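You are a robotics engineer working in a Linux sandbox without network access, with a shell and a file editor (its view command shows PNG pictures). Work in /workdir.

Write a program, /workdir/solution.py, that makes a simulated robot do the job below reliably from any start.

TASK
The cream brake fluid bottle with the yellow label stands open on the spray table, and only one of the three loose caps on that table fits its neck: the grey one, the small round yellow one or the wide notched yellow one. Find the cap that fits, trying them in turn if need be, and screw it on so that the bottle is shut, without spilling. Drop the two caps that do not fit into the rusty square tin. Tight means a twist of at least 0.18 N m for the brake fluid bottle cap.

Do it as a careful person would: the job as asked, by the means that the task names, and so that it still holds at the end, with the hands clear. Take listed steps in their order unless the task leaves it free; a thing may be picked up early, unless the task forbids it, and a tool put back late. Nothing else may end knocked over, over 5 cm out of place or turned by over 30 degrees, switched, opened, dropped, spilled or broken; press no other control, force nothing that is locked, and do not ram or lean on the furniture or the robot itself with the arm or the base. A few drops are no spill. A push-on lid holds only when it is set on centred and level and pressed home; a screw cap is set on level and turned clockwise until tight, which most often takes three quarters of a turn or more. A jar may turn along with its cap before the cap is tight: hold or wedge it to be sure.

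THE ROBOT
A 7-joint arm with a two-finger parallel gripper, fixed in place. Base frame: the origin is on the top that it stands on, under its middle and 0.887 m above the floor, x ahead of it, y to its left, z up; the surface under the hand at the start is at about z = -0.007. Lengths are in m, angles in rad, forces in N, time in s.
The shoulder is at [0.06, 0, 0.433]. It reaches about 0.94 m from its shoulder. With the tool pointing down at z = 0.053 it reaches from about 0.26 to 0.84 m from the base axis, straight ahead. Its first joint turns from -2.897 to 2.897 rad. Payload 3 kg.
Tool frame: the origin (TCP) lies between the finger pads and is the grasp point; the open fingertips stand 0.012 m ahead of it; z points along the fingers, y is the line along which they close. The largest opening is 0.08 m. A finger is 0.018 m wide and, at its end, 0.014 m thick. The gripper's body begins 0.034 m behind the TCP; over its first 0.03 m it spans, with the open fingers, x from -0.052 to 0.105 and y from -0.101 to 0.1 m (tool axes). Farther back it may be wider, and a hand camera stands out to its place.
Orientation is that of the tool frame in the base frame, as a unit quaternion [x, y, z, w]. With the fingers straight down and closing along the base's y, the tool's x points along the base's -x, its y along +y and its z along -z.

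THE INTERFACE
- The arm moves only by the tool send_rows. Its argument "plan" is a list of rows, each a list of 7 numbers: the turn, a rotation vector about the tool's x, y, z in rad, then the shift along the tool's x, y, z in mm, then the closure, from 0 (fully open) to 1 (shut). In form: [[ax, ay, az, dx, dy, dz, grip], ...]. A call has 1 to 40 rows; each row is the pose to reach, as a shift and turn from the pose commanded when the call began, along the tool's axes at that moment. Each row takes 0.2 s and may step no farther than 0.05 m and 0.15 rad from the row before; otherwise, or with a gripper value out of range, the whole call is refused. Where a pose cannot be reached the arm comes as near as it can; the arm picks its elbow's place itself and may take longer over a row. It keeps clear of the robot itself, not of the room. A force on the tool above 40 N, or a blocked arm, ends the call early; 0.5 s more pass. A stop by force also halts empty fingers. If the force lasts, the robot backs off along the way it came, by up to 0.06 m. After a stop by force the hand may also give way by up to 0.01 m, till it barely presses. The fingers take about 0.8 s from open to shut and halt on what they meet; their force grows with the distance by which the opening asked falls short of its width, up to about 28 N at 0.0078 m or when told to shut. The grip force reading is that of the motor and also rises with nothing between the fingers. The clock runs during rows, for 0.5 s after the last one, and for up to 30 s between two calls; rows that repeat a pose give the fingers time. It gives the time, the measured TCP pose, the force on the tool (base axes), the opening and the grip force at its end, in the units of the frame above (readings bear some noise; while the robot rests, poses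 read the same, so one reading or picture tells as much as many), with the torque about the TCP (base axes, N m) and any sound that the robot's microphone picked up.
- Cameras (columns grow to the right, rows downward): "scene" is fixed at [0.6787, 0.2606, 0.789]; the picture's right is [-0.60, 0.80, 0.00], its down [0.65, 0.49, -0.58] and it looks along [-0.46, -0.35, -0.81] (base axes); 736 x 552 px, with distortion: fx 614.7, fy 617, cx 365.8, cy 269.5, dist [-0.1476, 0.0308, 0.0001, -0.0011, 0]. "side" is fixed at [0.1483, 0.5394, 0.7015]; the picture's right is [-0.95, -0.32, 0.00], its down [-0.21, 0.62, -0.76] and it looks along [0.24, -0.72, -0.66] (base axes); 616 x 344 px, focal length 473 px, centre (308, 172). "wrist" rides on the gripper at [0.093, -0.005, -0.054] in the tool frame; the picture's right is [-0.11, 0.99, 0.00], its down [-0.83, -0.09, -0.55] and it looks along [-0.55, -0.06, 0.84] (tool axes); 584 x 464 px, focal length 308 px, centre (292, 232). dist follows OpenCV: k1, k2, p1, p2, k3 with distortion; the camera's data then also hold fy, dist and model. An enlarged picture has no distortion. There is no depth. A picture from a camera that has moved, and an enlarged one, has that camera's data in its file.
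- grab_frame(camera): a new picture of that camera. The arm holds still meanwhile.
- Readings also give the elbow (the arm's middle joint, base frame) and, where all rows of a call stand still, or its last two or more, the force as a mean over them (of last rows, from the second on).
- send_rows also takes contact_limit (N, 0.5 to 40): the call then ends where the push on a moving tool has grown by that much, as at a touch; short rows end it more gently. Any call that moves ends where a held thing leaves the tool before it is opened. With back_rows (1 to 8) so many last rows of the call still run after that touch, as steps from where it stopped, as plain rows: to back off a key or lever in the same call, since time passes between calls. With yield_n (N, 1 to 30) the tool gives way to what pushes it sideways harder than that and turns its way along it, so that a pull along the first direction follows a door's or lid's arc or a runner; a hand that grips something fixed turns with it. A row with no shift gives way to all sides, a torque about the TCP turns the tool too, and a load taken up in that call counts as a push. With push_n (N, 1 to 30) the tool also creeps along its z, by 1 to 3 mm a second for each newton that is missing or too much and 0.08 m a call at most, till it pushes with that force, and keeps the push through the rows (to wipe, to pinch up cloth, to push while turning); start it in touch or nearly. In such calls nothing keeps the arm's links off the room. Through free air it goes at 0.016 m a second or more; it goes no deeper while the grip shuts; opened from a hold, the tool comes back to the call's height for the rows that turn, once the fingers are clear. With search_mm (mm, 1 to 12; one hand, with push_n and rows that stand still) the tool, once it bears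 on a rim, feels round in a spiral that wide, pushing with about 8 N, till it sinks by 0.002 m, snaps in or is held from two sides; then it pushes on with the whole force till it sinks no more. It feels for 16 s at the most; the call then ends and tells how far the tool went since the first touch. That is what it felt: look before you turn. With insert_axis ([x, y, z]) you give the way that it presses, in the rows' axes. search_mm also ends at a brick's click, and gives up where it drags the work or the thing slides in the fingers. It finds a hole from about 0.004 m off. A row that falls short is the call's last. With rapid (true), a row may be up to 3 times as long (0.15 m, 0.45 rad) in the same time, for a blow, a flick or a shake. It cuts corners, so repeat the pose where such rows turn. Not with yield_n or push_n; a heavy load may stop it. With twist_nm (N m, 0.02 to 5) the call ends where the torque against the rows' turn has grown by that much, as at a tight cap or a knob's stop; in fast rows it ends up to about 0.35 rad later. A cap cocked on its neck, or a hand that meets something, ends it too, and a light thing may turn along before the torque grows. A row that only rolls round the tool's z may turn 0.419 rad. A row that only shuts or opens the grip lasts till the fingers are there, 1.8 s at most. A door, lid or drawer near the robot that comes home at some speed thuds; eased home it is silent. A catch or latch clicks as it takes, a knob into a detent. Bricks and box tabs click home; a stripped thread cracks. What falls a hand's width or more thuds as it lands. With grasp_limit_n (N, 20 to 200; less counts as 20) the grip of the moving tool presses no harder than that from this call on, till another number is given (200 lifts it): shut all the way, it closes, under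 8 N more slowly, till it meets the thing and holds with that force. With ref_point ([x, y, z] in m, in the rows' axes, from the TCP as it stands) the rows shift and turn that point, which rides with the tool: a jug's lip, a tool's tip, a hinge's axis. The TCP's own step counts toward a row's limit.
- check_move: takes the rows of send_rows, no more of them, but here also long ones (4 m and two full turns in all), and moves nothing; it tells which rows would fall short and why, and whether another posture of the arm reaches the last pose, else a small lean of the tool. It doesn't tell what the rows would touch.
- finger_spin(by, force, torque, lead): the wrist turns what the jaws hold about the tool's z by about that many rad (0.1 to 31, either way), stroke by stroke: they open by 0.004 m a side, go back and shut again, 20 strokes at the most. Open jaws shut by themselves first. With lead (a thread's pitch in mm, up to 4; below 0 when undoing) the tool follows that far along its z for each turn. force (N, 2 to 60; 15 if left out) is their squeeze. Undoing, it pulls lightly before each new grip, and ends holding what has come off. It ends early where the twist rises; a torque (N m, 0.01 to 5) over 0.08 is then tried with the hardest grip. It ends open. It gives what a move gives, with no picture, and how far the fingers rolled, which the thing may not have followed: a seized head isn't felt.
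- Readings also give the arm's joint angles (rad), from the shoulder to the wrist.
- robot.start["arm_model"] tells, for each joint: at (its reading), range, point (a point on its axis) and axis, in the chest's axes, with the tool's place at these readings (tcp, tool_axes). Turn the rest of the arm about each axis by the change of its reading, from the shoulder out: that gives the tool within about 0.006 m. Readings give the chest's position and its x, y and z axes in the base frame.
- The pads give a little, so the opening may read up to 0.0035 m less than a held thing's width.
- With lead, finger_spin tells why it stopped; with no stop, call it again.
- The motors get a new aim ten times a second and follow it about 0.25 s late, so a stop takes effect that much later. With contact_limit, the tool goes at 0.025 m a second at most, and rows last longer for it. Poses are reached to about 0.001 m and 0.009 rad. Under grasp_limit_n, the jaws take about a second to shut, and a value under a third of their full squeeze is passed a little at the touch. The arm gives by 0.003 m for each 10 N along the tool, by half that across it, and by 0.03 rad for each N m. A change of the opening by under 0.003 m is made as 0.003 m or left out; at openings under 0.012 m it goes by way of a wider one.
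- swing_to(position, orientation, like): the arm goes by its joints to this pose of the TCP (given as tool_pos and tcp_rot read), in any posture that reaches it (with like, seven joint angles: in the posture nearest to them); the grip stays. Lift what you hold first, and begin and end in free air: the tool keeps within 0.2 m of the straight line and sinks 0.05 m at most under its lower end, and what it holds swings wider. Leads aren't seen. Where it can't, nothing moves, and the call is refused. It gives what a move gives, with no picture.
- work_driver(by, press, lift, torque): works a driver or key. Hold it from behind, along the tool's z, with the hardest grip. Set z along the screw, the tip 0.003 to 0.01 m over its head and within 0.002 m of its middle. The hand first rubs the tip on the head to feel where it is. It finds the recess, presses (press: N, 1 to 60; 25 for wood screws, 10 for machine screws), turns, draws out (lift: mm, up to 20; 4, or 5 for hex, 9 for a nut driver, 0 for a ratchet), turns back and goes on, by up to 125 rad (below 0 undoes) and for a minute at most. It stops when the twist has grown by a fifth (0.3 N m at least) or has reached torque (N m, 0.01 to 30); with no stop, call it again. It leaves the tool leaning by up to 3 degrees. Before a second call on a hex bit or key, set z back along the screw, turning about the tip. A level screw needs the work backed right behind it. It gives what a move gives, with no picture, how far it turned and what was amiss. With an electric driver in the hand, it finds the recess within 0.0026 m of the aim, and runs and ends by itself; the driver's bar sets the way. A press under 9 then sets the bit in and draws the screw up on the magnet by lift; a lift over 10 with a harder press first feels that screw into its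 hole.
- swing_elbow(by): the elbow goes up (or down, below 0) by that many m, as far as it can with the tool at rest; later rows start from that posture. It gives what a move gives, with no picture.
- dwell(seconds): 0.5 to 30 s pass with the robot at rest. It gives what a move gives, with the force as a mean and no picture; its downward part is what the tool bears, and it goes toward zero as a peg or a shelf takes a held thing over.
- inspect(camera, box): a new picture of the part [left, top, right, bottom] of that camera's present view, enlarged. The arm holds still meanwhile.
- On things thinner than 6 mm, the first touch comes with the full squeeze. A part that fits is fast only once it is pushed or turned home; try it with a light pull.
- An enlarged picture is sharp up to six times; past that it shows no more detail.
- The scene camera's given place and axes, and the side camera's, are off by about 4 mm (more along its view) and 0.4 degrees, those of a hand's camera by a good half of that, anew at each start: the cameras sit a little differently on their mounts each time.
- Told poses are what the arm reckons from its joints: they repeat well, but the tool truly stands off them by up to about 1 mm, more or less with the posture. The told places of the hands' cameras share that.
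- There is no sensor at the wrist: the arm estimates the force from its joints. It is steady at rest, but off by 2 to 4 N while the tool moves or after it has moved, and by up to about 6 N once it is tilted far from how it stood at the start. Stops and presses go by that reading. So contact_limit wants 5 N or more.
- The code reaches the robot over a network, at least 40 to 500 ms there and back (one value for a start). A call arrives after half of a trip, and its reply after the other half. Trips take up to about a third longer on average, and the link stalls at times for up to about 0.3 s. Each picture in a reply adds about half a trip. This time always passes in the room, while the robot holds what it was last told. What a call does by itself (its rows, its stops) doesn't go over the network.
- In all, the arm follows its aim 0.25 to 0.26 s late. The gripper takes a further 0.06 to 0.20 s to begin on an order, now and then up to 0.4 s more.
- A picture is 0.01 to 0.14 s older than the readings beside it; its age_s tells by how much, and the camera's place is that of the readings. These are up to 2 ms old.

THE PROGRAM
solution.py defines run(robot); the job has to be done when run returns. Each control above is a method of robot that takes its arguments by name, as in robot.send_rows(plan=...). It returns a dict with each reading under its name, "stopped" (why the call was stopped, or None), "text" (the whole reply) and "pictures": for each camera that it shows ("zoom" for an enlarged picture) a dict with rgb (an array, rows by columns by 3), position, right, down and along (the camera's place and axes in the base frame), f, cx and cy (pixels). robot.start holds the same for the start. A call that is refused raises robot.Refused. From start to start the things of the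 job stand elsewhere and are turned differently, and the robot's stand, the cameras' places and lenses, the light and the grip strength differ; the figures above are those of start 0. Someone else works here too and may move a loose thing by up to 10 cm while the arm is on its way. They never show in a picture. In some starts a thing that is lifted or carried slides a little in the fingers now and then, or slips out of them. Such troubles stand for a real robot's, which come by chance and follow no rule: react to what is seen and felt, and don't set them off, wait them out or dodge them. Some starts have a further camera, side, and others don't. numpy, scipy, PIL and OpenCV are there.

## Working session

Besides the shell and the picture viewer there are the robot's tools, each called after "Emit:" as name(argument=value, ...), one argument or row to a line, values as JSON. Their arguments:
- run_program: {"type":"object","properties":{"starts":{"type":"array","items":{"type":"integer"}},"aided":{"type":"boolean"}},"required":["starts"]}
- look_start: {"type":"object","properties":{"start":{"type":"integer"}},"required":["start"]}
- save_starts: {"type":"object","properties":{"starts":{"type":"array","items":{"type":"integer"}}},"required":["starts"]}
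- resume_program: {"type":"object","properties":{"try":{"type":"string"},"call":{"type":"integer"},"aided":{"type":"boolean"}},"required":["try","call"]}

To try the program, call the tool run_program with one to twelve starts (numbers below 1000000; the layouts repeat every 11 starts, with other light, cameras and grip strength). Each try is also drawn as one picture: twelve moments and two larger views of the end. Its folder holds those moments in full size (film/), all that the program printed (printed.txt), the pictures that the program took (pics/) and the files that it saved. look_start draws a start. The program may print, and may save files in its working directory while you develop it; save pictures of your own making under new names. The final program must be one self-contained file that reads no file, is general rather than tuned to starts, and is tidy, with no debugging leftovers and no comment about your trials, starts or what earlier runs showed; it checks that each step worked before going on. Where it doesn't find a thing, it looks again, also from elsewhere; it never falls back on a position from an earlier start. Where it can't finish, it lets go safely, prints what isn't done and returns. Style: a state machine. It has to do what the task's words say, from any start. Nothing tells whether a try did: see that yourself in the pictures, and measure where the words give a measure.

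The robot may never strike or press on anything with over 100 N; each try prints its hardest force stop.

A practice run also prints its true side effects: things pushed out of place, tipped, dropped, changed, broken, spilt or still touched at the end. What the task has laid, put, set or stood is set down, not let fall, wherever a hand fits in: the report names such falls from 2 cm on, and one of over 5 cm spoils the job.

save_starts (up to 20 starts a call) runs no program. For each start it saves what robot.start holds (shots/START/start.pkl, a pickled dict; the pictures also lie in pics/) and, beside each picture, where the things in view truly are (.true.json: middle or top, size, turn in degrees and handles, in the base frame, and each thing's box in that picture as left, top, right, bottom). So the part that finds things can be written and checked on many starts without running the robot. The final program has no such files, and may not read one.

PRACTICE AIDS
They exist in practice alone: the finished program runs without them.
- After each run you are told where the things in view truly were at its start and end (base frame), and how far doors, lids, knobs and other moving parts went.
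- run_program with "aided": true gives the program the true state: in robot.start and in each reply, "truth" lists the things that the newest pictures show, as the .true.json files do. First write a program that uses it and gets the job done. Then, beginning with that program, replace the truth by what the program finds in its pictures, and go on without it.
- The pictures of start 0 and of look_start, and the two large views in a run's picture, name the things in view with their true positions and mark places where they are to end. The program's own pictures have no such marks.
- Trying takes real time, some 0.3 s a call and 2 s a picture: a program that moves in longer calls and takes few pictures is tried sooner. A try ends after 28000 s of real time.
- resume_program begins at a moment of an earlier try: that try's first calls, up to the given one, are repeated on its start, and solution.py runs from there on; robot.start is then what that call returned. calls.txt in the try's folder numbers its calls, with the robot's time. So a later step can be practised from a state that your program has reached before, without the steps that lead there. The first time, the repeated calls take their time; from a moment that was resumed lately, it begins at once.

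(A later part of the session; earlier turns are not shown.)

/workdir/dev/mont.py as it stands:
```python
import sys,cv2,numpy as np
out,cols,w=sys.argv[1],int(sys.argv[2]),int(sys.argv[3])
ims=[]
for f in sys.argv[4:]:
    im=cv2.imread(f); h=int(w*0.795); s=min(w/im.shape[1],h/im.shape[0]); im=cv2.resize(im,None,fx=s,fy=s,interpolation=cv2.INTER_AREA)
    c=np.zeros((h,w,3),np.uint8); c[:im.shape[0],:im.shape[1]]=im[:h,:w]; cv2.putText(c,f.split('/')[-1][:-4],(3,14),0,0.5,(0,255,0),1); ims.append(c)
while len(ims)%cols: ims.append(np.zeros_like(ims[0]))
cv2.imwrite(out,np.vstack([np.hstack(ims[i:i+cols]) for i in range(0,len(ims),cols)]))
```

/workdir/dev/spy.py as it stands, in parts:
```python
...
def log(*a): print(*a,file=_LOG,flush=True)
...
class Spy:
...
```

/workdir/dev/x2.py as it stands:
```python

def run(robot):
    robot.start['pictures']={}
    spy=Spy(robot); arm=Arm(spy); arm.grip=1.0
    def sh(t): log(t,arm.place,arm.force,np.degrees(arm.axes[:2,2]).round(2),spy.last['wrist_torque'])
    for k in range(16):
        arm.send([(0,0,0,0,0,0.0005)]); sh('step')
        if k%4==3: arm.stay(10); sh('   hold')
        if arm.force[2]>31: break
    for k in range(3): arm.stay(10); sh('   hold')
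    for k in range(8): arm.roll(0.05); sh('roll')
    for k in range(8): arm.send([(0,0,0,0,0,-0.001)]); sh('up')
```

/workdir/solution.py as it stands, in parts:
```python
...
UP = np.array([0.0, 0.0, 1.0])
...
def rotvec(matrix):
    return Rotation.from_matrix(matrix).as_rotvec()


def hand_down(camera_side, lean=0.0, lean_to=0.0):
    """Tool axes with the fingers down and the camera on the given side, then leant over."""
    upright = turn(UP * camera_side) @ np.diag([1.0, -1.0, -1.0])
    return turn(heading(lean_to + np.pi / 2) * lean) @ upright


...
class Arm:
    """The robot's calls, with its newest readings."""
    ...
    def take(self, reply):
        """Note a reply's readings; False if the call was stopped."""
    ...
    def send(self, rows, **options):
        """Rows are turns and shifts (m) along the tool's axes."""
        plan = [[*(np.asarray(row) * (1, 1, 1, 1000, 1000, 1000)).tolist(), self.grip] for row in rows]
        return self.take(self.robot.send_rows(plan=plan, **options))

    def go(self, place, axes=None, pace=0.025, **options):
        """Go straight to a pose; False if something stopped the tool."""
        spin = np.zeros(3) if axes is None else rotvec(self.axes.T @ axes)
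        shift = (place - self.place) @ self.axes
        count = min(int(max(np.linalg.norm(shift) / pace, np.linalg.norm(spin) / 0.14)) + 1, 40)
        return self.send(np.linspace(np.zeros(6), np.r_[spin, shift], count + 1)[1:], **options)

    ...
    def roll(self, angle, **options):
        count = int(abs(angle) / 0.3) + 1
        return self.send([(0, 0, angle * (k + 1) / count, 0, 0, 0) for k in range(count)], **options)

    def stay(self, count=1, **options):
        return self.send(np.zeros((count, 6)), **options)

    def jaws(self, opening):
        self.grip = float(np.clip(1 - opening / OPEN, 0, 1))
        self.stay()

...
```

```bash
cd /workdir && dev/ll
```

```text
step [0.0944 0.3175 0.1468] [-0.3 -1.5 -0.3] [ 0.22 -0.06] [0.2, 0.06, 0.13]
step [0.0946 0.3175 0.1467] [-0.2 -1.7  3.4] [ 0.11 -0.03] [0.13, -0.09, 0.15]
step [0.0946 0.3172 0.1467] [-0.5 -1.3  1.1] [ 0.08 -0.14] [0.02, -0.11, 0.03]
step [0.0948 0.3175 0.1467] [ 0.3 -5.9 14.8] [ 0.11 -0.03] [-0.13, 0.1, 0.18]
   hold [0.0949 0.3175 0.1467] [ 1.1 -7.4 21.6] [0.14 0.08] [-0.21, 0.02, 0.17]
step [0.0949 0.3174 0.1467] [ 1.8 -3.1 14. ] [ 0.11 -0.03] [-0.06, 0.11, 0.11]
step [0.0949 0.3175 0.1467] [-0.1 -1.4  6.3] [ 0.08 -0.14] [0.15, -0.06, 0.05]
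step [0.0949 0.3176 0.1467] [ 0.  -3.1  7.2] [ 0.11 -0.03] [0.27, -0.1, -0.03]
step [0.0944 0.3175 0.1466] [ 0.1 -2.3  4.7] [0.17 0.19] [0.71, -0.11, 0.02]
   hold [0.0947 0.3176 0.1466] [ 1.9 -2.6 12.3] [0.2 0.3] [0.05, 0.12, -0.01]
step [0.0946 0.3173 0.1466] [ 0.4 -0.8  1. ] [0.06 0.22] [0.5, 0.05, 0.03]
step [0.0948 0.3175 0.1465] [-0.9 -9.  30.6] [0.12 0.44] [0.13, -0.11, 0.11]
step [0.0948 0.3176 0.1465] [-0.3 -7.8 29. ] [0.12 0.44] [0.06, 0.02, 0.13]
step [0.0948 0.3173 0.1464] [ 0.1 -2.8 11.5] [0.09 0.33] [0.58, -0.02, 0.09]
   call 15 send_rows ['stopped in row 2: the force on the tool passed its limit at 45 N (the readings are from after the stop); the commanded pose is now the measured one'] [0.0948, 0.3166, 0.1466]
   hold [0.0948 0.3166 0.1466] [-1.1 -2.5 -2.2] [0.06 0.22] [0.28, 0.03, 0.11]
step [0.0948 0.3171 0.1465] [-0.4 -2.9  2.1] [0.12 0.44] [0.12, 0.03, 0.02]
step [0.0948 0.317  0.1465] [-0.4 -2.8  3.4] [0.12 0.44] [0.14, -0.02, 0.0]
step [0.0948 0.317  0.1465] [-0.1 -2.8  3.4] [0.12 0.44] [0.14, 0.0, 0.0]
step [0.0948 0.317  0.1465] [-0.5 -3.6  9.4] [0.12 0.44] [0.11, -0.1, 0.08]
   hold [0.0948 0.317  0.1464] [-0.1 -2.8  7.4] [0.12 0.44] [0.08, 0.02, 0.14]
   hold [0.0948 0.317  0.1464] [ 0.1 -2.9  7.4] [0.12 0.44] [0.08, 0.04, 0.14]
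   hold [0.0948 0.317  0.1464] [ 0.  -2.7  7.2] [0.12 0.44] [0.09, 0.04, 0.15]
   hold [0.0948 0.317  0.1464] [ 0.2 -2.7  7.3] [0.12 0.44] [0.09, 0.04, 0.14]
roll [0.0945 0.3171 0.1464] [-0.3 -2.6  5.4] [0.02 0.47] [0.15, 0.12, 0.16]
roll [0.0949 0.3178 0.1463] [-2.4 -2.   5. ] [-0.15  0.65] [0.15, 0.04, 0.15]
roll [0.0939 0.3177 0.1461] [-1.8 -0.4  2.8] [0.15 0.8 ] [0.12, 0.13, 0.15]
roll [0.094  0.318  0.1461] [-1.6 -0.2  4.8] [0.14 0.68] [-0.09, 0.2, 0.07]
roll [0.0942 0.3178 0.1461] [-0.9 -0.5  4. ] [0.09 0.83] [0.12, 0.02, 0.15]
roll [0.0944 0.3181 0.1461] [-0.4 -1.4  6.1] [0.02 0.62] [0.06, 0.21, 0.1]
roll [0.0943 0.3184 0.1459] [-1.5 -0.3  6.1] [0.23 0.78] [0.31, 0.03, 0.18]
roll [0.0943 0.3185 0.1458] [-1.7 -1.2  5.5] [0.41 0.82] [0.17, -0.12, 0.26]
up [0.0943 0.3185 0.1458] [-1.2 -0.3  2.5] [0.41 0.82] [0.18, -0.11, 0.26]
up [0.0943 0.3176 0.146 ] [-0.9 -1.  -0.7] [0.36 0.72] [0.23, -0.05, 0.22]
up [0.0947 0.317  0.1466] [-0.6 -1.1 -3.7] [0.31 0.62] [0.22, -0.12, 0.06]
up [0.095  0.317  0.1481] [-0.9 -1.7 -3.6] [0.36 0.72] [0.14, -0.16, 0.1]
up [0.0947 0.317  0.1485] [-0.8 -2.  -3.8] [0.36 0.72] [0.2, -0.09, 0.05]
up [0.0943 0.3175 0.1499] [-0.4 -2.5 -3.6] [0.36 0.72] [0.18, -0.05, 0.0]
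up [0.0947 0.3173 0.1511] [ 0.1 -3.  -3.7] [0.36 0.72] [0.37, 0.06, 0.14]
up [0.0949 0.3173 0.1516] [-0.1 -3.3 -4.1] [0.31 0.62] [0.32, 0.0, 0.14]
```

```bash
cd /workdir && sed -i "s/spy.last\['wrist_torque'\])/arm.q,spy.last['clock'])/; s/for k in range(8): arm.send(\[(0,0,0,0,0,-0.001)\]); sh('up')//" dev/x2.py; cat src/*.py dev/spy.py dev/x2.py > solution.py
```

```text
(no output)
```

Emit:
resume_program(
  try="021_start19",
  call=70,
  aided=true,
)

```text
start 19: the program ran to its end; ended at 114 s after 31 calls; force stops 1, the hardest at 45 N; side effects: brake fluid/cap is still touched; picture: runs/025_start19/film.png
truly, at the start (base frame, m): brake fluid bottle middle [0.093, 0.317, 0.066], turned 137.0 degrees; reservoir cap middle [0.16, 0.038, 0.001], turned 10.0 degrees; rusty brush tin middle [0.263, 0.346, 0.056], turned 99.0 degrees; oil filler cap middle [0.156, 0.49, 0.004], turned 64.0 degrees
truly, at the end (base frame, m): brake fluid bottle middle [0.094, 0.319, 0.066], turned 131.0 degrees; reservoir cap middle [0.16, 0.038, 0.001], turned 10.0 degrees; rusty brush tin middle [0.263, 0.346, 0.056], turned 99.0 degrees; oil filler cap middle [0.156, 0.49, 0.004], turned 64.0 degrees; brake fluid bottle cap middle [0.094, 0.319, 0.139], turned 126.0 degrees; sanding block middle [0.396, 0.342, 0.009], turned -80.0 degrees; waxing sponge middle [0.437, 0.197, 0.011]
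```

```bash
cd /workdir && dev/ll; grep station runs/021_start{14,15,16,17,19,21}/log.txt runs/017*/log.txt | grep 3.14159
```

```text
step [0.0944 0.3175 0.1468] [-0.3 -1.5 -0.3] [ 0.22 -0.06] [ 1.639  0.154 -0.106  2.934  0.239  0.056 -1.325] 77.5
step [0.0946 0.3175 0.1467] [-0.2 -1.7  3.4] [ 0.11 -0.03] [ 1.635  0.154 -0.103  2.934  0.241  0.056 -1.328] 78.4
step [0.0946 0.3172 0.1467] [-0.5 -1.3  1.1] [ 0.08 -0.14] [ 1.637  0.154 -0.105  2.934  0.239  0.059 -1.326] 79.2
step [0.0948 0.3175 0.1467] [ 0.3 -5.9 14.8] [ 0.11 -0.03] [ 1.632  0.155 -0.099  2.934  0.243  0.056 -1.33 ] 80.0
   hold [0.0949 0.3175 0.1467] [ 1.1 -7.4 21.6] [0.14 0.08] [ 1.632  0.155 -0.101  2.934  0.243  0.054 -1.33 ] 82.6
step [0.0949 0.3174 0.1467] [ 1.8 -3.1 14. ] [ 0.11 -0.03] [ 1.634  0.155 -0.101  2.934  0.243  0.056 -1.328] 83.5
step [0.0949 0.3175 0.1467] [-0.1 -1.4  6.3] [ 0.08 -0.14] [ 1.628  0.154 -0.098  2.932  0.244  0.059 -1.332] 84.3
step [0.0949 0.3176 0.1467] [ 0.  -3.1  7.2] [ 0.11 -0.03] [ 1.628  0.155 -0.098  2.934  0.244  0.056 -1.332] 85.1
step [0.0944 0.3175 0.1466] [ 0.1 -2.3  4.7] [0.17 0.19] [ 1.632  0.155 -0.098  2.936  0.244  0.051 -1.328] 86.0
   hold [0.0947 0.3176 0.1466] [ 1.9 -2.6 12.3] [0.2 0.3] [ 1.623  0.155 -0.089  2.936  0.248  0.047 -1.333] 88.6
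step [0.0946 0.3173 0.1466] [ 0.4 -0.8  1. ] [0.06 0.22] [ 1.627  0.155 -0.093  2.936  0.246  0.049 -1.332] 89.4
step [0.0948 0.3175 0.1465] [-0.9 -9.  30.6] [0.12 0.44] [ 1.618  0.157 -0.084  2.937  0.251  0.044 -1.335] 90.2
step [0.0948 0.3176 0.1465] [-0.3 -7.8 29. ] [0.12 0.44] [ 1.618  0.157 -0.084  2.937  0.251  0.042 -1.335] 91.0
step [0.0948 0.3173 0.1464] [ 0.1 -2.8 11.5] [0.09 0.33] [ 1.616  0.157 -0.084  2.936  0.251  0.045 -1.337] 91.9
   call 15 send_rows ['stopped in row 2: the force on the tool passed its limit at 45 N (the readings are from after the stop); the commanded pose is now the measured one'] [0.0948, 0.3166, 0.1466]
   hold [0.0948 0.3166 0.1466] [-1.1 -2.5 -2.2] [0.06 0.22] [ 1.616  0.155 -0.084  2.937  0.248  0.047 -1.333] 92.9
step [0.0948 0.3171 0.1465] [-0.4 -2.9  2.1] [0.12 0.44] [ 1.616  0.155 -0.084  2.937  0.25   0.044 -1.333] 93.7
step [0.0948 0.317  0.1465] [-0.4 -2.8  3.4] [0.12 0.44] [ 1.614  0.155 -0.08   2.937  0.25   0.044 -1.335] 94.6
step [0.0948 0.317  0.1465] [-0.1 -2.8  3.4] [0.12 0.44] [ 1.614  0.155 -0.08   2.937  0.25   0.044 -1.335] 95.5
step [0.0948 0.317  0.1465] [-0.5 -3.6  9.4] [0.12 0.44] [ 1.613  0.157 -0.079  2.937  0.251  0.042 -1.337] 96.3
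   hold [0.0948 0.317  0.1464] [-0.1 -2.8  7.4] [0.12 0.44] [ 1.611  0.157 -0.079  2.937  0.251  0.042 -1.337] 98.9
   hold [0.0948 0.317  0.1464] [ 0.1 -2.9  7.4] [0.12 0.44] [ 1.611  0.157 -0.079  2.937  0.251  0.042 -1.337] 101.5
   hold [0.0948 0.317  0.1464] [ 0.  -2.7  7.2] [0.12 0.44] [ 1.611  0.157 -0.079  2.937  0.251  0.042 -1.337] 104.2
   hold [0.0948 0.317  0.1464] [ 0.  -2.7  7.2] [0.12 0.44] [ 1.611  0.157 -0.077  2.937  0.251  0.042 -1.337] 106.8
roll [0.0945 0.3171 0.1464] [-0.3 -2.6  5.4] [0.02 0.47] [ 1.611  0.157 -0.073  2.937  0.272  0.04  -1.304] 107.6
roll [0.0949 0.3178 0.1463] [-2.5 -1.6  3.8] [-0.15  0.65] [ 1.597  0.159 -0.054  2.936  0.302  0.04  -1.276] 108.5
roll [0.094  0.3185 0.1462] [-1.7 -0.4  4.1] [-0.14  0.65] [ 1.616  0.161 -0.068  2.932  0.311  0.038 -1.234] 109.3
roll [0.0944 0.3183 0.1462] [-2.4  0.5  1. ] [0.03 0.72] [ 1.625  0.161 -0.072  2.932  0.33   0.037 -1.194] 110.2
roll [0.0942 0.3186 0.1461] [-1.8 -0.1  3.4] [0.   0.62] [ 1.648  0.162 -0.091  2.93   0.337  0.042 -1.152] 111.1
roll [0.0945 0.319  0.1461] [-1.  -0.6  2.9] [0.06 0.72] [ 1.656  0.164 -0.096  2.929  0.354  0.04  -1.114] 111.9
roll [0.0942 0.3187 0.146 ] [-0.8 -0.5  4.6] [0.19 0.67] [ 1.677  0.164 -0.11   2.929  0.365  0.038 -1.07 ] 112.7
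roll [0.0942 0.319  0.146 ] [-2.4 -1.6  4.4] [0.3  0.62] [ 1.7    0.166 -0.129  2.927  0.374  0.044 -1.025] 113.5
runs/021_start14/log.txt:station [ 1.1885 -0.061   0.0431  2.8573  0.0078  0.3452  1.2242] 3.141592653589793 0.0
runs/021_start15/log.txt:station [ 0.2988  0.0198  0.4083  2.6799 -0.0184  0.4436 -1.109 ] 4.974188368183839 3.141592653589793
runs/021_start16/log.txt:station [-0.698   0.0656  0.5758  2.6411 -0.0828  0.4468 -1.0957] 4.1887902047863905 3.141592653589793
runs/021_start17/log.txt:station [-0.3113 -0.239  -0.208   2.9888 -0.129   0.3897 -2.7503] 5.497787143782138 3.141592653589793
runs/021_start19/log.txt:station [ 1.6908 -0.2372 -0.2721  2.9789 -0.1644  0.3963 -1.0403] 5.759586531581287 3.141592653589793
runs/021_start21/log.txt:station [-0.3146  0.0403  0.3468  2.6485 -0.0312  0.4553 -0.9872] 4.1887902047863905 3.141592653589793
runs/017_start0/log.txt:station [-0.1906 -0.1793  0.0332  2.9301  0.0155  0.3907 -2.2667] 5.235987755982989 3.141592653589793
runs/017_start7/log.txt:station [-0.9331  0.1723  0.2882  2.4634 -0.0991  0.515  -1.0862] 3.6651914291880923 3.141592653589793
```

```bash
cd /workdir && cat > dev/x2.py <<'E'

def run(robot):
    robot.start['pictures']={}
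    spy=Spy(robot); arm=Arm(spy); arm.grip=1.0
    def sh(t): log(t,arm.place,arm.force,spy.last.get('mean force'),spy.last['wrist_torque'],spy.last['elbow'],spy.last['clock'])
    arm.send([(0,0,0,0,0,0.0005*k) for k in range(1,7)]); sh('3mm')
    for k in range(6): arm.stay(3); sh('   hold')
    for k in range(6): arm.take(spy.dwell(seconds=0.5)); sh('   dwell')
    arm.send([(0,0,0,0,0,-0.003)]); sh('up')
    for f in (8,15,25):
        for k in range(3): arm.stay(8,push_n=f); sh('   push %d'%f)
        for k in range(2): arm.take(spy.dwell(seconds=0.5)); sh('   dwell')
E
cat src/*.py dev/spy.py dev/x2.py > solution.py
```

```text
(no output)
```

Emit:
resume_program(
  try="021_start19",
  call=70,
  aided=true,
)

```text
start 19: the program ran to its end; ended at 119 s after 29 calls; force stops 2, the hardest at 49 N; side effects: brake fluid/cap is still touched; picture: runs/026_start19/film.png
truly, at the start (base frame, m): brake fluid bottle middle [0.093, 0.317, 0.066], turned 137.0 degrees; reservoir cap middle [0.16, 0.038, 0.001], turned 10.0 degrees; rusty brush tin middle [0.263, 0.346, 0.056], turned 99.0 degrees; oil filler cap middle [0.156, 0.49, 0.004], turned 64.0 degrees
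truly, at the end (base frame, m): brake fluid bottle middle [0.095, 0.317, 0.066], turned 138.0 degrees; reservoir cap middle [0.16, 0.038, 0.001], turned 10.0 degrees; rusty brush tin middle [0.263, 0.346, 0.056], turned 99.0 degrees; oil filler cap middle [0.156, 0.49, 0.004], turned 64.0 degrees; brake fluid bottle cap middle [0.095, 0.318, 0.139], turned 149.0 degrees; sanding block middle [0.396, 0.342, 0.009], turned -80.0 degrees; waxing sponge middle [0.437, 0.197, 0.011]
```

```bash
cd /workdir && dev/ll
```

```text
3mm [0.0949 0.3177 0.1467] [ 0.4 -4.2 14.1] None [-0.16, 0.12, 0.12] [0.0611, 0.1301, 0.7331] 78.5
   hold [0.0949 0.3176 0.1466] [ 0.  -3.   8.4] [0.0, -3.13, 10.25] [0.02, -0.12, 0.1] [0.0611, 0.1301, 0.7331] 79.8
   hold [0.0949 0.3177 0.1467] [ 0.  -5.5 17.1] [0.27, -2.89, 10.35] [-0.19, 0.12, 0.09] [0.0611, 0.1301, 0.7331] 81.0
   hold [0.0949 0.3176 0.1466] [ 2.6 -3.6  9.5] [1.51, -3.68, 10.66] [0.23, 0.19, 0.14] [0.0611, 0.1301, 0.7331] 82.2
   hold [0.0951 0.3176 0.1467] [ 0.  -5.3 17.9] [0.81, -3.95, 11.24] [-0.25, 0.3, 0.07] [0.0611, 0.1301, 0.7331] 83.5
   hold [0.095  0.3175 0.1466] [ 1.3 -2.2  8.3] [1.17, -2.84, 11.15] [0.13, 0.07, 0.03] [0.0611, 0.1301, 0.7331] 84.7
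   hold [0.0951 0.3177 0.1466] [-1.2 -6.9 16.2] [-0.17, -4.23, 10.98] [0.01, 0.12, 0.11] [0.0611, 0.1301, 0.7331] 85.9
   dwell [0.095  0.3175 0.1466] [ 0.  -3.   4.6] [-0.81, -5.0, 10.12] [0.38, 0.1, -0.01] [0.0611, 0.1301, 0.7331] 87.0
   dwell [0.0951 0.3176 0.1466] [ 0.8 -4.9 13.5] [0.21, -4.39, 10.69] [0.01, 0.06, 0.16] [0.0611, 0.1301, 0.7331] 88.2
   dwell [0.0951 0.3175 0.1466] [-0.5 -3.8 10.7] [0.89, -3.76, 10.68] [0.16, 0.17, 0.1] [0.0611, 0.1301, 0.7331] 89.3
   dwell [0.0951 0.3176 0.1466] [-0.9 -4.9 14.9] [-0.09, -3.38, 10.99] [-0.07, 0.01, 0.07] [0.0611, 0.1301, 0.7331] 90.4
   dwell [0.0951 0.3176 0.1466] [-0.2 -4.  12.1] [-0.1, -3.5, 10.95] [0.07, 0.03, 0.17] [0.0611, 0.1301, 0.7331] 91.5
   dwell [0.0951 0.3176 0.1466] [ 0.  -4.4 12.6] [0.11, -3.72, 11.07] [0.07, -0.02, 0.3] [0.0611, 0.1301, 0.7331] 92.7
up [0.0945 0.3174 0.1466] [ 0.  -1.9 -0.9] None [0.21, -0.02, 0.21] [0.0601, 0.13, 0.733] 93.5
   push 8 [0.0949 0.3174 0.1465] [ 0.2 -1.8  5.2] [-0.09, -3.35, 7.65] [0.16, 0.09, 0.08] [0.0601, 0.13, 0.733] 95.8
   push 8 [0.0947 0.3171 0.1466] [-1.2 -1.1 -1.8] [0.47, -2.56, 8.26] [0.26, -0.1, 0.09] [0.0601, 0.13, 0.733] 98.0
   push 8 [0.095  0.3169 0.1465] [-1.2 -4.4 11.1] [0.48, -3.15, 7.63] [0.17, -0.01, 0.1] [0.061, 0.13, 0.7331] 100.2
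   dwell [0.095  0.3167 0.1465] [-1.2 -2.3  8. ] [-0.51, -3.13, 8.25] [0.03, 0.17, 0.07] [0.061, 0.13, 0.7331] 101.4
   dwell [0.095  0.3168 0.1465] [-0.7 -2.2  6.7] [-0.93, -2.75, 9.19] [0.12, 0.09, 0.14] [0.061, 0.13, 0.7331] 102.5
   push 15 [0.0949 0.317  0.1465] [ 1.1 -3.2 10.8] [0.48, -4.28, 14.53] [-0.07, 0.11, 0.05] [0.061, 0.13, 0.7331] 104.7
   push 15 [0.0949 0.3176 0.1468] [-1.1 -6.2 22.4] [0.56, -4.92, 15.04] [-0.12, -0.12, 0.11] [0.061, 0.13, 0.7321] 106.9
   push 15 [0.0949 0.3174 0.1467] [-0.5 -1.2  4.2] [0.4, -4.74, 14.56] [0.2, 0.16, 0.13] [0.0609, 0.1299, 0.7329] 109.1
   dwell [0.0949 0.3174 0.1467] [-0.3 -2.5  8.9] [-0.78, -3.49, 12.88] [0.27, -0.05, 0.1] [0.061, 0.1299, 0.732] 110.3
   dwell [0.0949 0.3175 0.1467] [-0.4 -4.6 11.7] [-0.75, -3.92, 14.06] [0.11, 0.04, 0.14] [0.061, 0.1299, 0.732] 111.4
   call 25 send_rows ['stopped in row 4: the force on the tool passed its limit at 47 N (the readings are from after the stop); the commanded pose is now the measured one'] [0.0946, 0.3168, 0.1465]
   push 25 [0.0946 0.3168 0.1465] [-2.5 -0.7 -2.6] [1.68, -6.51, 24.04] [0.1, -0.12, 0.04] [0.0609, 0.1299, 0.733] 112.8
   call 26 send_rows ['stopped in row 4: the force on the tool passed its limit at 49 N (the readings are from after the stop); the commanded pose is now the measured one'] [0.0946, 0.3172, 0.1465]
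   push 25 [0.0946 0.3172 0.1465] [-0.3 -2.1 -2.4] [-1.25, -6.29, 20.14] [0.23, 0.09, 0.29] [0.061, 0.1301, 0.7321] 114.2
   push 25 [0.095  0.3179 0.1464] [ 0.2 -8.  24.2] [0.7, -7.36, 23.43] [-0.04, -0.1, 0.12] [0.062, 0.1309, 0.732] 116.4
   dwell [0.095  0.3179 0.1464] [ 0.5 -8.  24.6] [-0.03, -7.74, 23.84] [-0.06, -0.08, 0.04] [0.062, 0.1309, 0.732] 117.5
   dwell [0.095  0.3179 0.1464] [ 0.4 -8.3 26.3] [0.3, -7.79, 24.49] [0.02, -0.09, 0.14] [0.062, 0.1309, 0.732] 118.6
```

```bash
cd /workdir && cat > dev/x1.py <<'E'

def run(robot):
    robot.start['pictures']={}
    spy=Spy(robot); arm=Arm(spy); arm.grip=1.0
    def st():
        spy.grab_frame(camera='wrist'); spy.grab_frame(camera='side'); c,b=spy.T['brake fluid bottle cap'],spy.T['brake fluid bottle']; return c['yaw']-b['yaw'],b['yaw'],b['centre'],b['tilt']
    rel0=st()[0]
    def show(tag):
        s=st(); log(spy.n,tag,'rel',(rel0-s[0]+10)%360-10,s[1:],arm.place,np.degrees(arm.axes[:2,2]).round(2),'t %.0f'%spy.last['clock'])
    centre=arm.place.copy()
    def side(): return np.arctan2(arm.axes[1,0],arm.axes[0,0])
    def regrip(back):
        arm.jaws(0.045); arm.roll(-back); arm.go(arm.place,hand_down(side())); arm.jaws(0)
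    def bear(force,by=0.0,gain=0.7,pace=0.1):
        f=np.array(spy.last.get('mean force') or arm.force)
        shift=(f-force*UP)*(0.00015,0.00015,0.0003)*gain
        spin=rotvec(arm.axes.T@hand_down(side()))*0.7+(0,0,by)
        n=int(by/pace)+1
        rows=np.linspace(np.zeros(6),np.r_[spin,shift@arm.axes],n+1)[1:]
        return arm.send(np.vstack([rows,rows[[-1,-1,-1]]]))
    show('seat')
    arm.stay(5,push_n=12); arm.roll(2.7,push_n=12); show('stroke1'); arm.stay(4,push_n=1); regrip(2.7)
    arm.stay(5,push_n=12); arm.roll(1.9,push_n=12); show('stroke2'); arm.stay(4,push_n=1); regrip(1.9); show('regripped')
    for F,pace in ((20,0.1),(30,0.05),(30,0.05),(35,0.05),(35,0.05),(35,0.4)):
        for k in range(3): bear(F)
        for k in range(2): bear(F,0.25,pace=pace)
        show('F%d %s'%(F,spy.last.get('mean force')))
    for k in range(3): bear(0)
    arm.jaws(0.045); show('end'); arm.go(arm.place+0.05*UP)
E
cat src/*.py dev/spy.py dev/x1.py > solution.py
```

```text
(no output)
```

Emit:
resume_program(
  try="017_start0",
  call=57,
  aided=true,
)

```text
start 0: the program ran to its end; ended at 186 s after 73 calls; force stops 2, the hardest at 45 N; side effects: none; picture: runs/027_start0/film.png
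truly, at the start (base frame, m): brake fluid bottle middle [0.391, -0.054, 0.066], turned 56.0 degrees; reservoir cap middle [0.279, -0.032, 0.0], turned 11.0 degrees; rusty brush tin middle [0.492, 0.033, 0.056], turned 50.0 degrees; oil filler cap middle [0.421, 0.113, 0.003], turned 17.0 degrees; waxing sponge middle [0.446, -0.206, 0.011]; brake fluid bottle cap middle [0.261, -0.124, 0.0], turned 10.0 degrees; sanding block middle [0.727, 0.023, 0.008], turned -165.0 degrees
truly, at the end (base frame, m): brake fluid bottle middle [0.393, -0.054, 0.066], turned -103.0 degrees; reservoir cap middle [0.279, -0.032, 0.0], turned 11.0 degrees; rusty brush tin middle [0.492, 0.033, 0.056], turned 50.0 degrees; oil filler cap middle [0.421, 0.113, 0.003], turned 17.0 degrees; brake fluid bottle cap middle [0.393, -0.054, 0.136], turned 31.0 degrees; waxing sponge middle [0.446, -0.206, 0.011]; primer foam pad middle [0.302, -0.345, 0.011]; sanding block middle [0.727, 0.023, 0.008], turned -165.0 degrees
```

Emit:
resume_program(
  try="021_start19",
  call=70,
  aided=true,
)

```text
start 19: the program crashed; ended at 152 s after 64 calls; force stops 4, the hardest at 47 N; side effects: brake fluid/cap is still touched; picture: runs/028_start19/film.png
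truly, at the start (base frame, m): brake fluid bottle middle [0.093, 0.317, 0.066], turned 137.0 degrees; reservoir cap middle [0.16, 0.038, 0.001], turned 10.0 degrees; rusty brush tin middle [0.263, 0.346, 0.056], turned 99.0 degrees; oil filler cap middle [0.156, 0.49, 0.004], turned 64.0 degrees
truly, at the end (base frame, m): brake fluid bottle middle [0.094, 0.318, 0.066], turned 19.0 degrees; reservoir cap middle [0.16, 0.038, 0.001], turned 10.0 degrees; rusty brush tin middle [0.263, 0.346, 0.056], turned 99.0 degrees; oil filler cap middle [0.156, 0.49, 0.004], turned 64.0 degrees; brake fluid bottle cap middle [0.094, 0.318, 0.136], turned 121.0 degrees; sanding block middle [0.396, 0.342, 0.009], turned -80.0 degrees; waxing sponge middle [0.437, 0.197, 0.011]
Traceback (most recent call last):
  File "solution.py", line 677, in run
    for k in range(2): bear(F,0.25,pace=pace)
                       ~~~~^^^^^^^^^^^^^^^^^^
  File "solution.py", line 671, in bear
    return arm.send(np.vstack([rows,rows[[-1,-1,-1]]]))
           ~~~~~~~~^^^^^^^^^^^^^^^^^^^^^^^^^^^^^^^^^^^^
  File "solution.py", line 574, in send
    return self.take(self.robot.send_rows(plan=plan, **options))
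                     ~~~~~~~~~~~~~~~~~~~~^^^^^^^^^^^^^^^^^^^^^^
  File "solution.py", line 646, in call
    r=getattr(s._r,name)(**kw); s.note(r)
Refused: row 1 steps farther than a row can; nothing moved
```

Emit:
resume_program(
  try="021_start15",
  call=60,
  aided=true,
)

```text
start 15: the program ran to its end; ended at 167 s after 73 calls; force stops 2, the hardest at 45 N; side effects: none; picture: runs/029_start15/film.png
truly, at the start (base frame, m): brake fluid bottle middle [0.375, 0.271, 0.067], turned 128.0 degrees; reservoir cap middle [0.156, 0.187, 0.001], turned -45.0 degrees; rusty brush tin middle [0.212, 0.526, 0.057], turned -140.0 degrees; oil filler cap middle [0.229, 0.321, 0.004], turned 116.0 degrees
truly, at the end (base frame, m): brake fluid bottle middle [0.377, 0.273, 0.067], turned -23.0 degrees; reservoir cap middle [0.156, 0.187, 0.001], turned -45.0 degrees; rusty brush tin middle [0.212, 0.526, 0.057], turned -140.0 degrees; oil filler cap middle [0.229, 0.321, 0.004], turned 116.0 degrees; brake fluid bottle cap middle [0.377, 0.273, 0.137], turned 79.0 degrees; waxing sponge middle [0.489, 0.202, 0.012]; sanding block middle [0.445, 0.513, 0.009], turned -109.0 degrees; primer foam pad middle [0.485, 0.002, 0.012]
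```

```bash
cd /workdir && for d in $(ls -d runs/*/ | tail -3); do echo $d; sed 's/(the readings.*one//' $d/log.txt; done
```

```text
runs/027_start0/
4 seat rel 0.0 (55.0, [0.392, -0.055, 0.066], 0) [ 0.3909 -0.0543  0.1459] [-0.04  0.16] t 80
8 stroke1 rel 151.0 (51.0, [0.391, -0.055, 0.066], 0) [ 0.3906 -0.0545  0.144 ] [ 0.26 -0.32] t 87
17 stroke2 rel 250.0 (40.0, [0.393, -0.055, 0.066], 0) [ 0.3927 -0.0546  0.1431] [ 0.47 -0.07] t 101
24 regripped rel 250.0 (40.0, [0.39, -0.053, 0.066], 0) [ 0.3908 -0.0539  0.1441] [0.27 0.24] t 110
31 F20 [0.19, -0.76, 17.98] rel 250.0 (13.0, [0.392, -0.053, 0.066], 0) [ 0.3922 -0.0544  0.1435] [-0.16 -0.  ] t 120
38 F30 [1.01, 1.02, 28.82] rel 261.0 (-3.0, [0.393, -0.053, 0.066], 0) [ 0.3923 -0.0546  0.1428] [0.1  0.06] t 132
45 F30 [1.87, 1.54, 32.85] rel 263.0 (-30.0, [0.394, -0.053, 0.066], 0) [ 0.3924 -0.0543  0.1427] [-0.11 -0.03] t 144
52 F35 [1.72, 1.33, 37.98] rel 267.0 (-54.0, [0.395, -0.054, 0.066], 0) [ 0.3928 -0.0545  0.1425] [0.34 0.02] t 155
   call 57 send_rows ['stopped in row 7: the force on the tool passed its limit at 45 N '] [0.3922, -0.0541, 0.1426]
59 F35 None rel 270.0 (-78.0, [0.394, -0.055, 0.066], 0) [ 0.3922 -0.0541  0.1426] [-0.34  0.06] t 166
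   call 64 send_rows ['stopped in row 3: the force on the tool passed its limit at 41 N '] [0.3943, -0.0538, 0.1424]
66 F35 [-0.63, 0.55, 29.8] rel 270.0 (-104.0, [0.396, -0.055, 0.066], 0) [ 0.3943 -0.0538  0.1424] [ 0.21 -0.09] t 176
72 end rel 270.0 (-103.0, [0.393, -0.054, 0.066], 0) [ 0.3937 -0.0542  0.1481] [-0.18  0.45] t 183
runs/028_start19/
4 seat rel 0.0 (137.0, [0.094, 0.317, 0.066], 0) [0.0944 0.3175 0.1468] [ 0.22 -0.06] t 77
8 stroke1 rel 151.0 (133.0, [0.094, 0.319, 0.066], 0) [0.0944 0.3183 0.1449] [0.23 0.11] t 82
17 stroke2 rel 251.0 (124.0, [0.095, 0.318, 0.066], 0) [0.0957 0.3182 0.143 ] [ 0.51 -0.05] t 94
24 regripped rel 251.0 (125.0, [0.093, 0.318, 0.066], 0) [0.094  0.3173 0.1423] [-0.22  0.06] t 101
31 F20 [-1.91, 0.15, 22.18] rel 252.0 (98.0, [0.094, 0.319, 0.066], 0) [0.0947 0.318  0.1422] [0.11 0.2 ] t 110
38 F30 [2.02, -2.25, 33.14] rel 263.0 (82.0, [0.094, 0.319, 0.066], 0) [0.0941 0.3181 0.1413] [-0.08 -0.08] t 119
45 F30 [-1.67, -3.94, 32.2] rel 265.0 (57.0, [0.094, 0.318, 0.066], 0) [0.0936 0.3169 0.1403] [0.04 0.16] t 129
   call 49 send_rows ['stopped in row 5: the force on the tool passed its limit at 47 N '] [0.0943, 0.3159, 0.1404]
52 F35 [-1.33, -2.85, 28.79] rel 269.0 (39.0, [0.094, 0.318, 0.066], 0) [0.0937 0.3176 0.14  ] [0.09 0.4 ] t 138
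   call 57 send_rows ['stopped in row 3: the force on the tool passed its limit at 46 N '] [0.0932, 0.3171, 0.1398]
59 F35 None rel 270.0 (23.0, [0.093, 0.318, 0.066], 0) [0.0932 0.3171 0.1398] [-0.02  0.11] t 146
   call 60 send_rows ['stopped in row 3: the force on the tool passed its limit at 45 N '] [0.094, 0.3172, 0.14]
   call 63 send_rows ['stopped in row 2: the force on the tool passed its limit at 46 N '] [0.0936, 0.3173, 0.1399]
runs/029_start15/
4 seat rel 0.0 (126.0, [0.374, 0.271, 0.067], 0) [0.3748 0.2713 0.1474] [-0.48 -0.06] t 70
8 stroke1 rel 149.0 (120.0, [0.376, 0.273, 0.067], 0) [0.3759 0.2726 0.1455] [0.05 0.1 ] t 77
17 stroke2 rel 248.0 (111.0, [0.377, 0.272, 0.067], 0) [0.3769 0.2717 0.1439] [0.01 0.23] t 90
24 regripped rel 248.0 (111.0, [0.375, 0.272, 0.067], 0) [0.3746 0.2717 0.1441] [0.03 0.41] t 98
31 F20 [0.43, -1.67, 18.54] rel 252.0 (86.0, [0.376, 0.272, 0.067], 0) [0.3757 0.2718 0.1437] [0.02 0.16] t 108
38 F30 [-1.36, 0.7, 30.17] rel 261.0 (67.0, [0.376, 0.272, 0.067], 0) [0.3766 0.2725 0.1436] [0.16 0.2 ] t 118
45 F30 [-1.27, -1.28, 31.4] rel 264.0 (41.0, [0.376, 0.272, 0.067], 0) [0.3764 0.2721 0.1435] [-0.23 -0.04] t 129
   call 50 send_rows ['stopped in row 3: the force on the tool passed its limit at 45 N '] [0.3766, 0.2715, 0.1436]
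52 F35 None rel 270.0 (30.0, [0.376, 0.271, 0.067], 0) [0.3766 0.2715 0.1436] [ 0.12 -0.11] t 139
59 F35 [-0.02, -0.45, 35.4] rel 271.0 (2.0, [0.378, 0.273, 0.067], 0) [0.3786 0.2732 0.1437] [0.05 0.22] t 149
   call 63 send_rows ['stopped in row 3: the force on the tool passed its limit at 41 N '] [0.3778, 0.2733, 0.1437]
66 F35 [1.11, -0.91, 1.41] rel 270.0 (-23.0, [0.377, 0.273, 0.067], 0) [0.3776 0.2734 0.1437] [ 0.1  -0.05] t 158
72 end rel 270.0 (-23.0, [0.377, 0.273, 0.067], 0) [0.3774 0.2733 0.1448] [ 0.1  -0.05] t 164
```

```bash
cd /workdir && grep -A12 TORQUE runs/021_start15/log.txt | cut -c1-170; sed -n 186,232p runs/021_start15/calls.txt | tr '\n' ';'; ls runs/021_start15/pics/*.png | tail -42 | head -12; python3 dev/mont.py dev/o.png 3 500 $(ls runs/021_start15/pics/*.png | awk -F/ '$4>="185" && $4<"225"')
```

```text
TORQUE slip 0.142 bias -0.134 sd 0.085 rel 264
   MOVED brake fluid bottle [0.371, 0.276, 0.067] [0.307, 0.298, 0.066] 47 at open
   MOVED brake fluid bottle [0.307, 0.298, 0.066] [0.277, 0.381, 0.026] 90 at open
   MOVED oil filler cap [0.229, 0.321, 0.004] [0.173, 0.336, 0.004] 0 at open
   MOVED brake fluid bottle cap [0.26, 0.316, 0.114] [0.212, 0.408, 0.027] 90 at open
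notched yellow cap grasp 0.0 [0.     0.     0.0145] [ 1.3561 -0.0557 -0.1149  2.8695 -0.0198  0.3274  0.3439]
   inhand gripped notched yellow cap t=244.1 [ 0.1245 -0.3607  5.2985] 0 0.0502 21.1
   MOVED oil filler cap [0.173, 0.336, 0.004] [0.173, 0.336, 0.064] 0 at gripped notched yellow cap
   inhand lifted notched yellow cap t=245.8 [-0.224   0.0496  4.6997] 0 0.0502 21.2
   inhand up notched yellow cap t=248.2 [-0.4568  0.2266  4.6   ] 0 0.0498 19.8
station [ 1.4449  0.3629 -0.1496  2.2309  0.1008  0.5537  0.4337] 3.9269908169872414 0.0
   inhand over2 notched yellow cap t=251.2 [ 0.3043 -0.1329 11.6996] 0 0.0498 19.5
   inhand intin notched yellow cap t=257.8 [ 0.5171 -0.2028 11.8992] 0 0.0494 18.8
186 194.2 s grab_frame;187 196.3 s send_rows;188 198.3 s send_rows;189 198.5 s grab_frame;190 201.3 s send_rows;191 202.2 s send_rows;192 203.2 s send_rows;193 204.2 s send_rows;194 205.1 s send_rows;195 206.1 s send_rows;196 207.1 s send_rows;197 208.2 s send_rows;198 209.2 s send_rows;199 210.1 s send_rows;200 211.2 s send_rows;201 212.1 s send_rows;202 213.1 s send_rows;203 214.1 s send_rows;204 215.1 s send_rows;205 216.1 s send_rows;206 217.3 s send_rows;207 218.2 s send_rows;208 219.2 s send_rows;209 220.2 s send_rows;210 221.1 s send_rows;211 222.1 s send_rows;212 223.1 s send_rows;213 224.0 s send_rows;214 225.0 s send_rows;215 226.0 s send_rows;216 227.6 s send_rows;217 229.0 s send_rows;218 229.2 s grab_frame;219 229.8 s grab_frame;220 230.2 s grab_frame;221 231.6 s send_rows;222 233.6 s swing_to;223 233.9 s grab_frame;224 234.3 s grab_frame;225 234.8 s grab_frame;226 236.1 s send_rows;227 238.1 s send_rows;228 238.4 s grab_frame;229 241.8 s send_rows;230 242.0 s grab_frame;231 244.1 s send_rows;232 244.3 s grab_frame;runs/021_start15/pics/189_side.png
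runs/021_start15/pics/201_side.png
runs/021_start15/pics/213_side.png
runs/021_start15/pics/216_wrist.png
runs/021_start15/pics/248_wrist.png
runs/021_start15/pics/249_scene.png
runs/021_start15/pics/250_side.png
runs/021_start15/pics/253_wrist.png
runs/021_start15/pics/254_scene.png
runs/021_start15/pics/255_side.png
runs/021_start15/pics/258_wrist.png
runs/021_start15/pics/260_wrist.png
```

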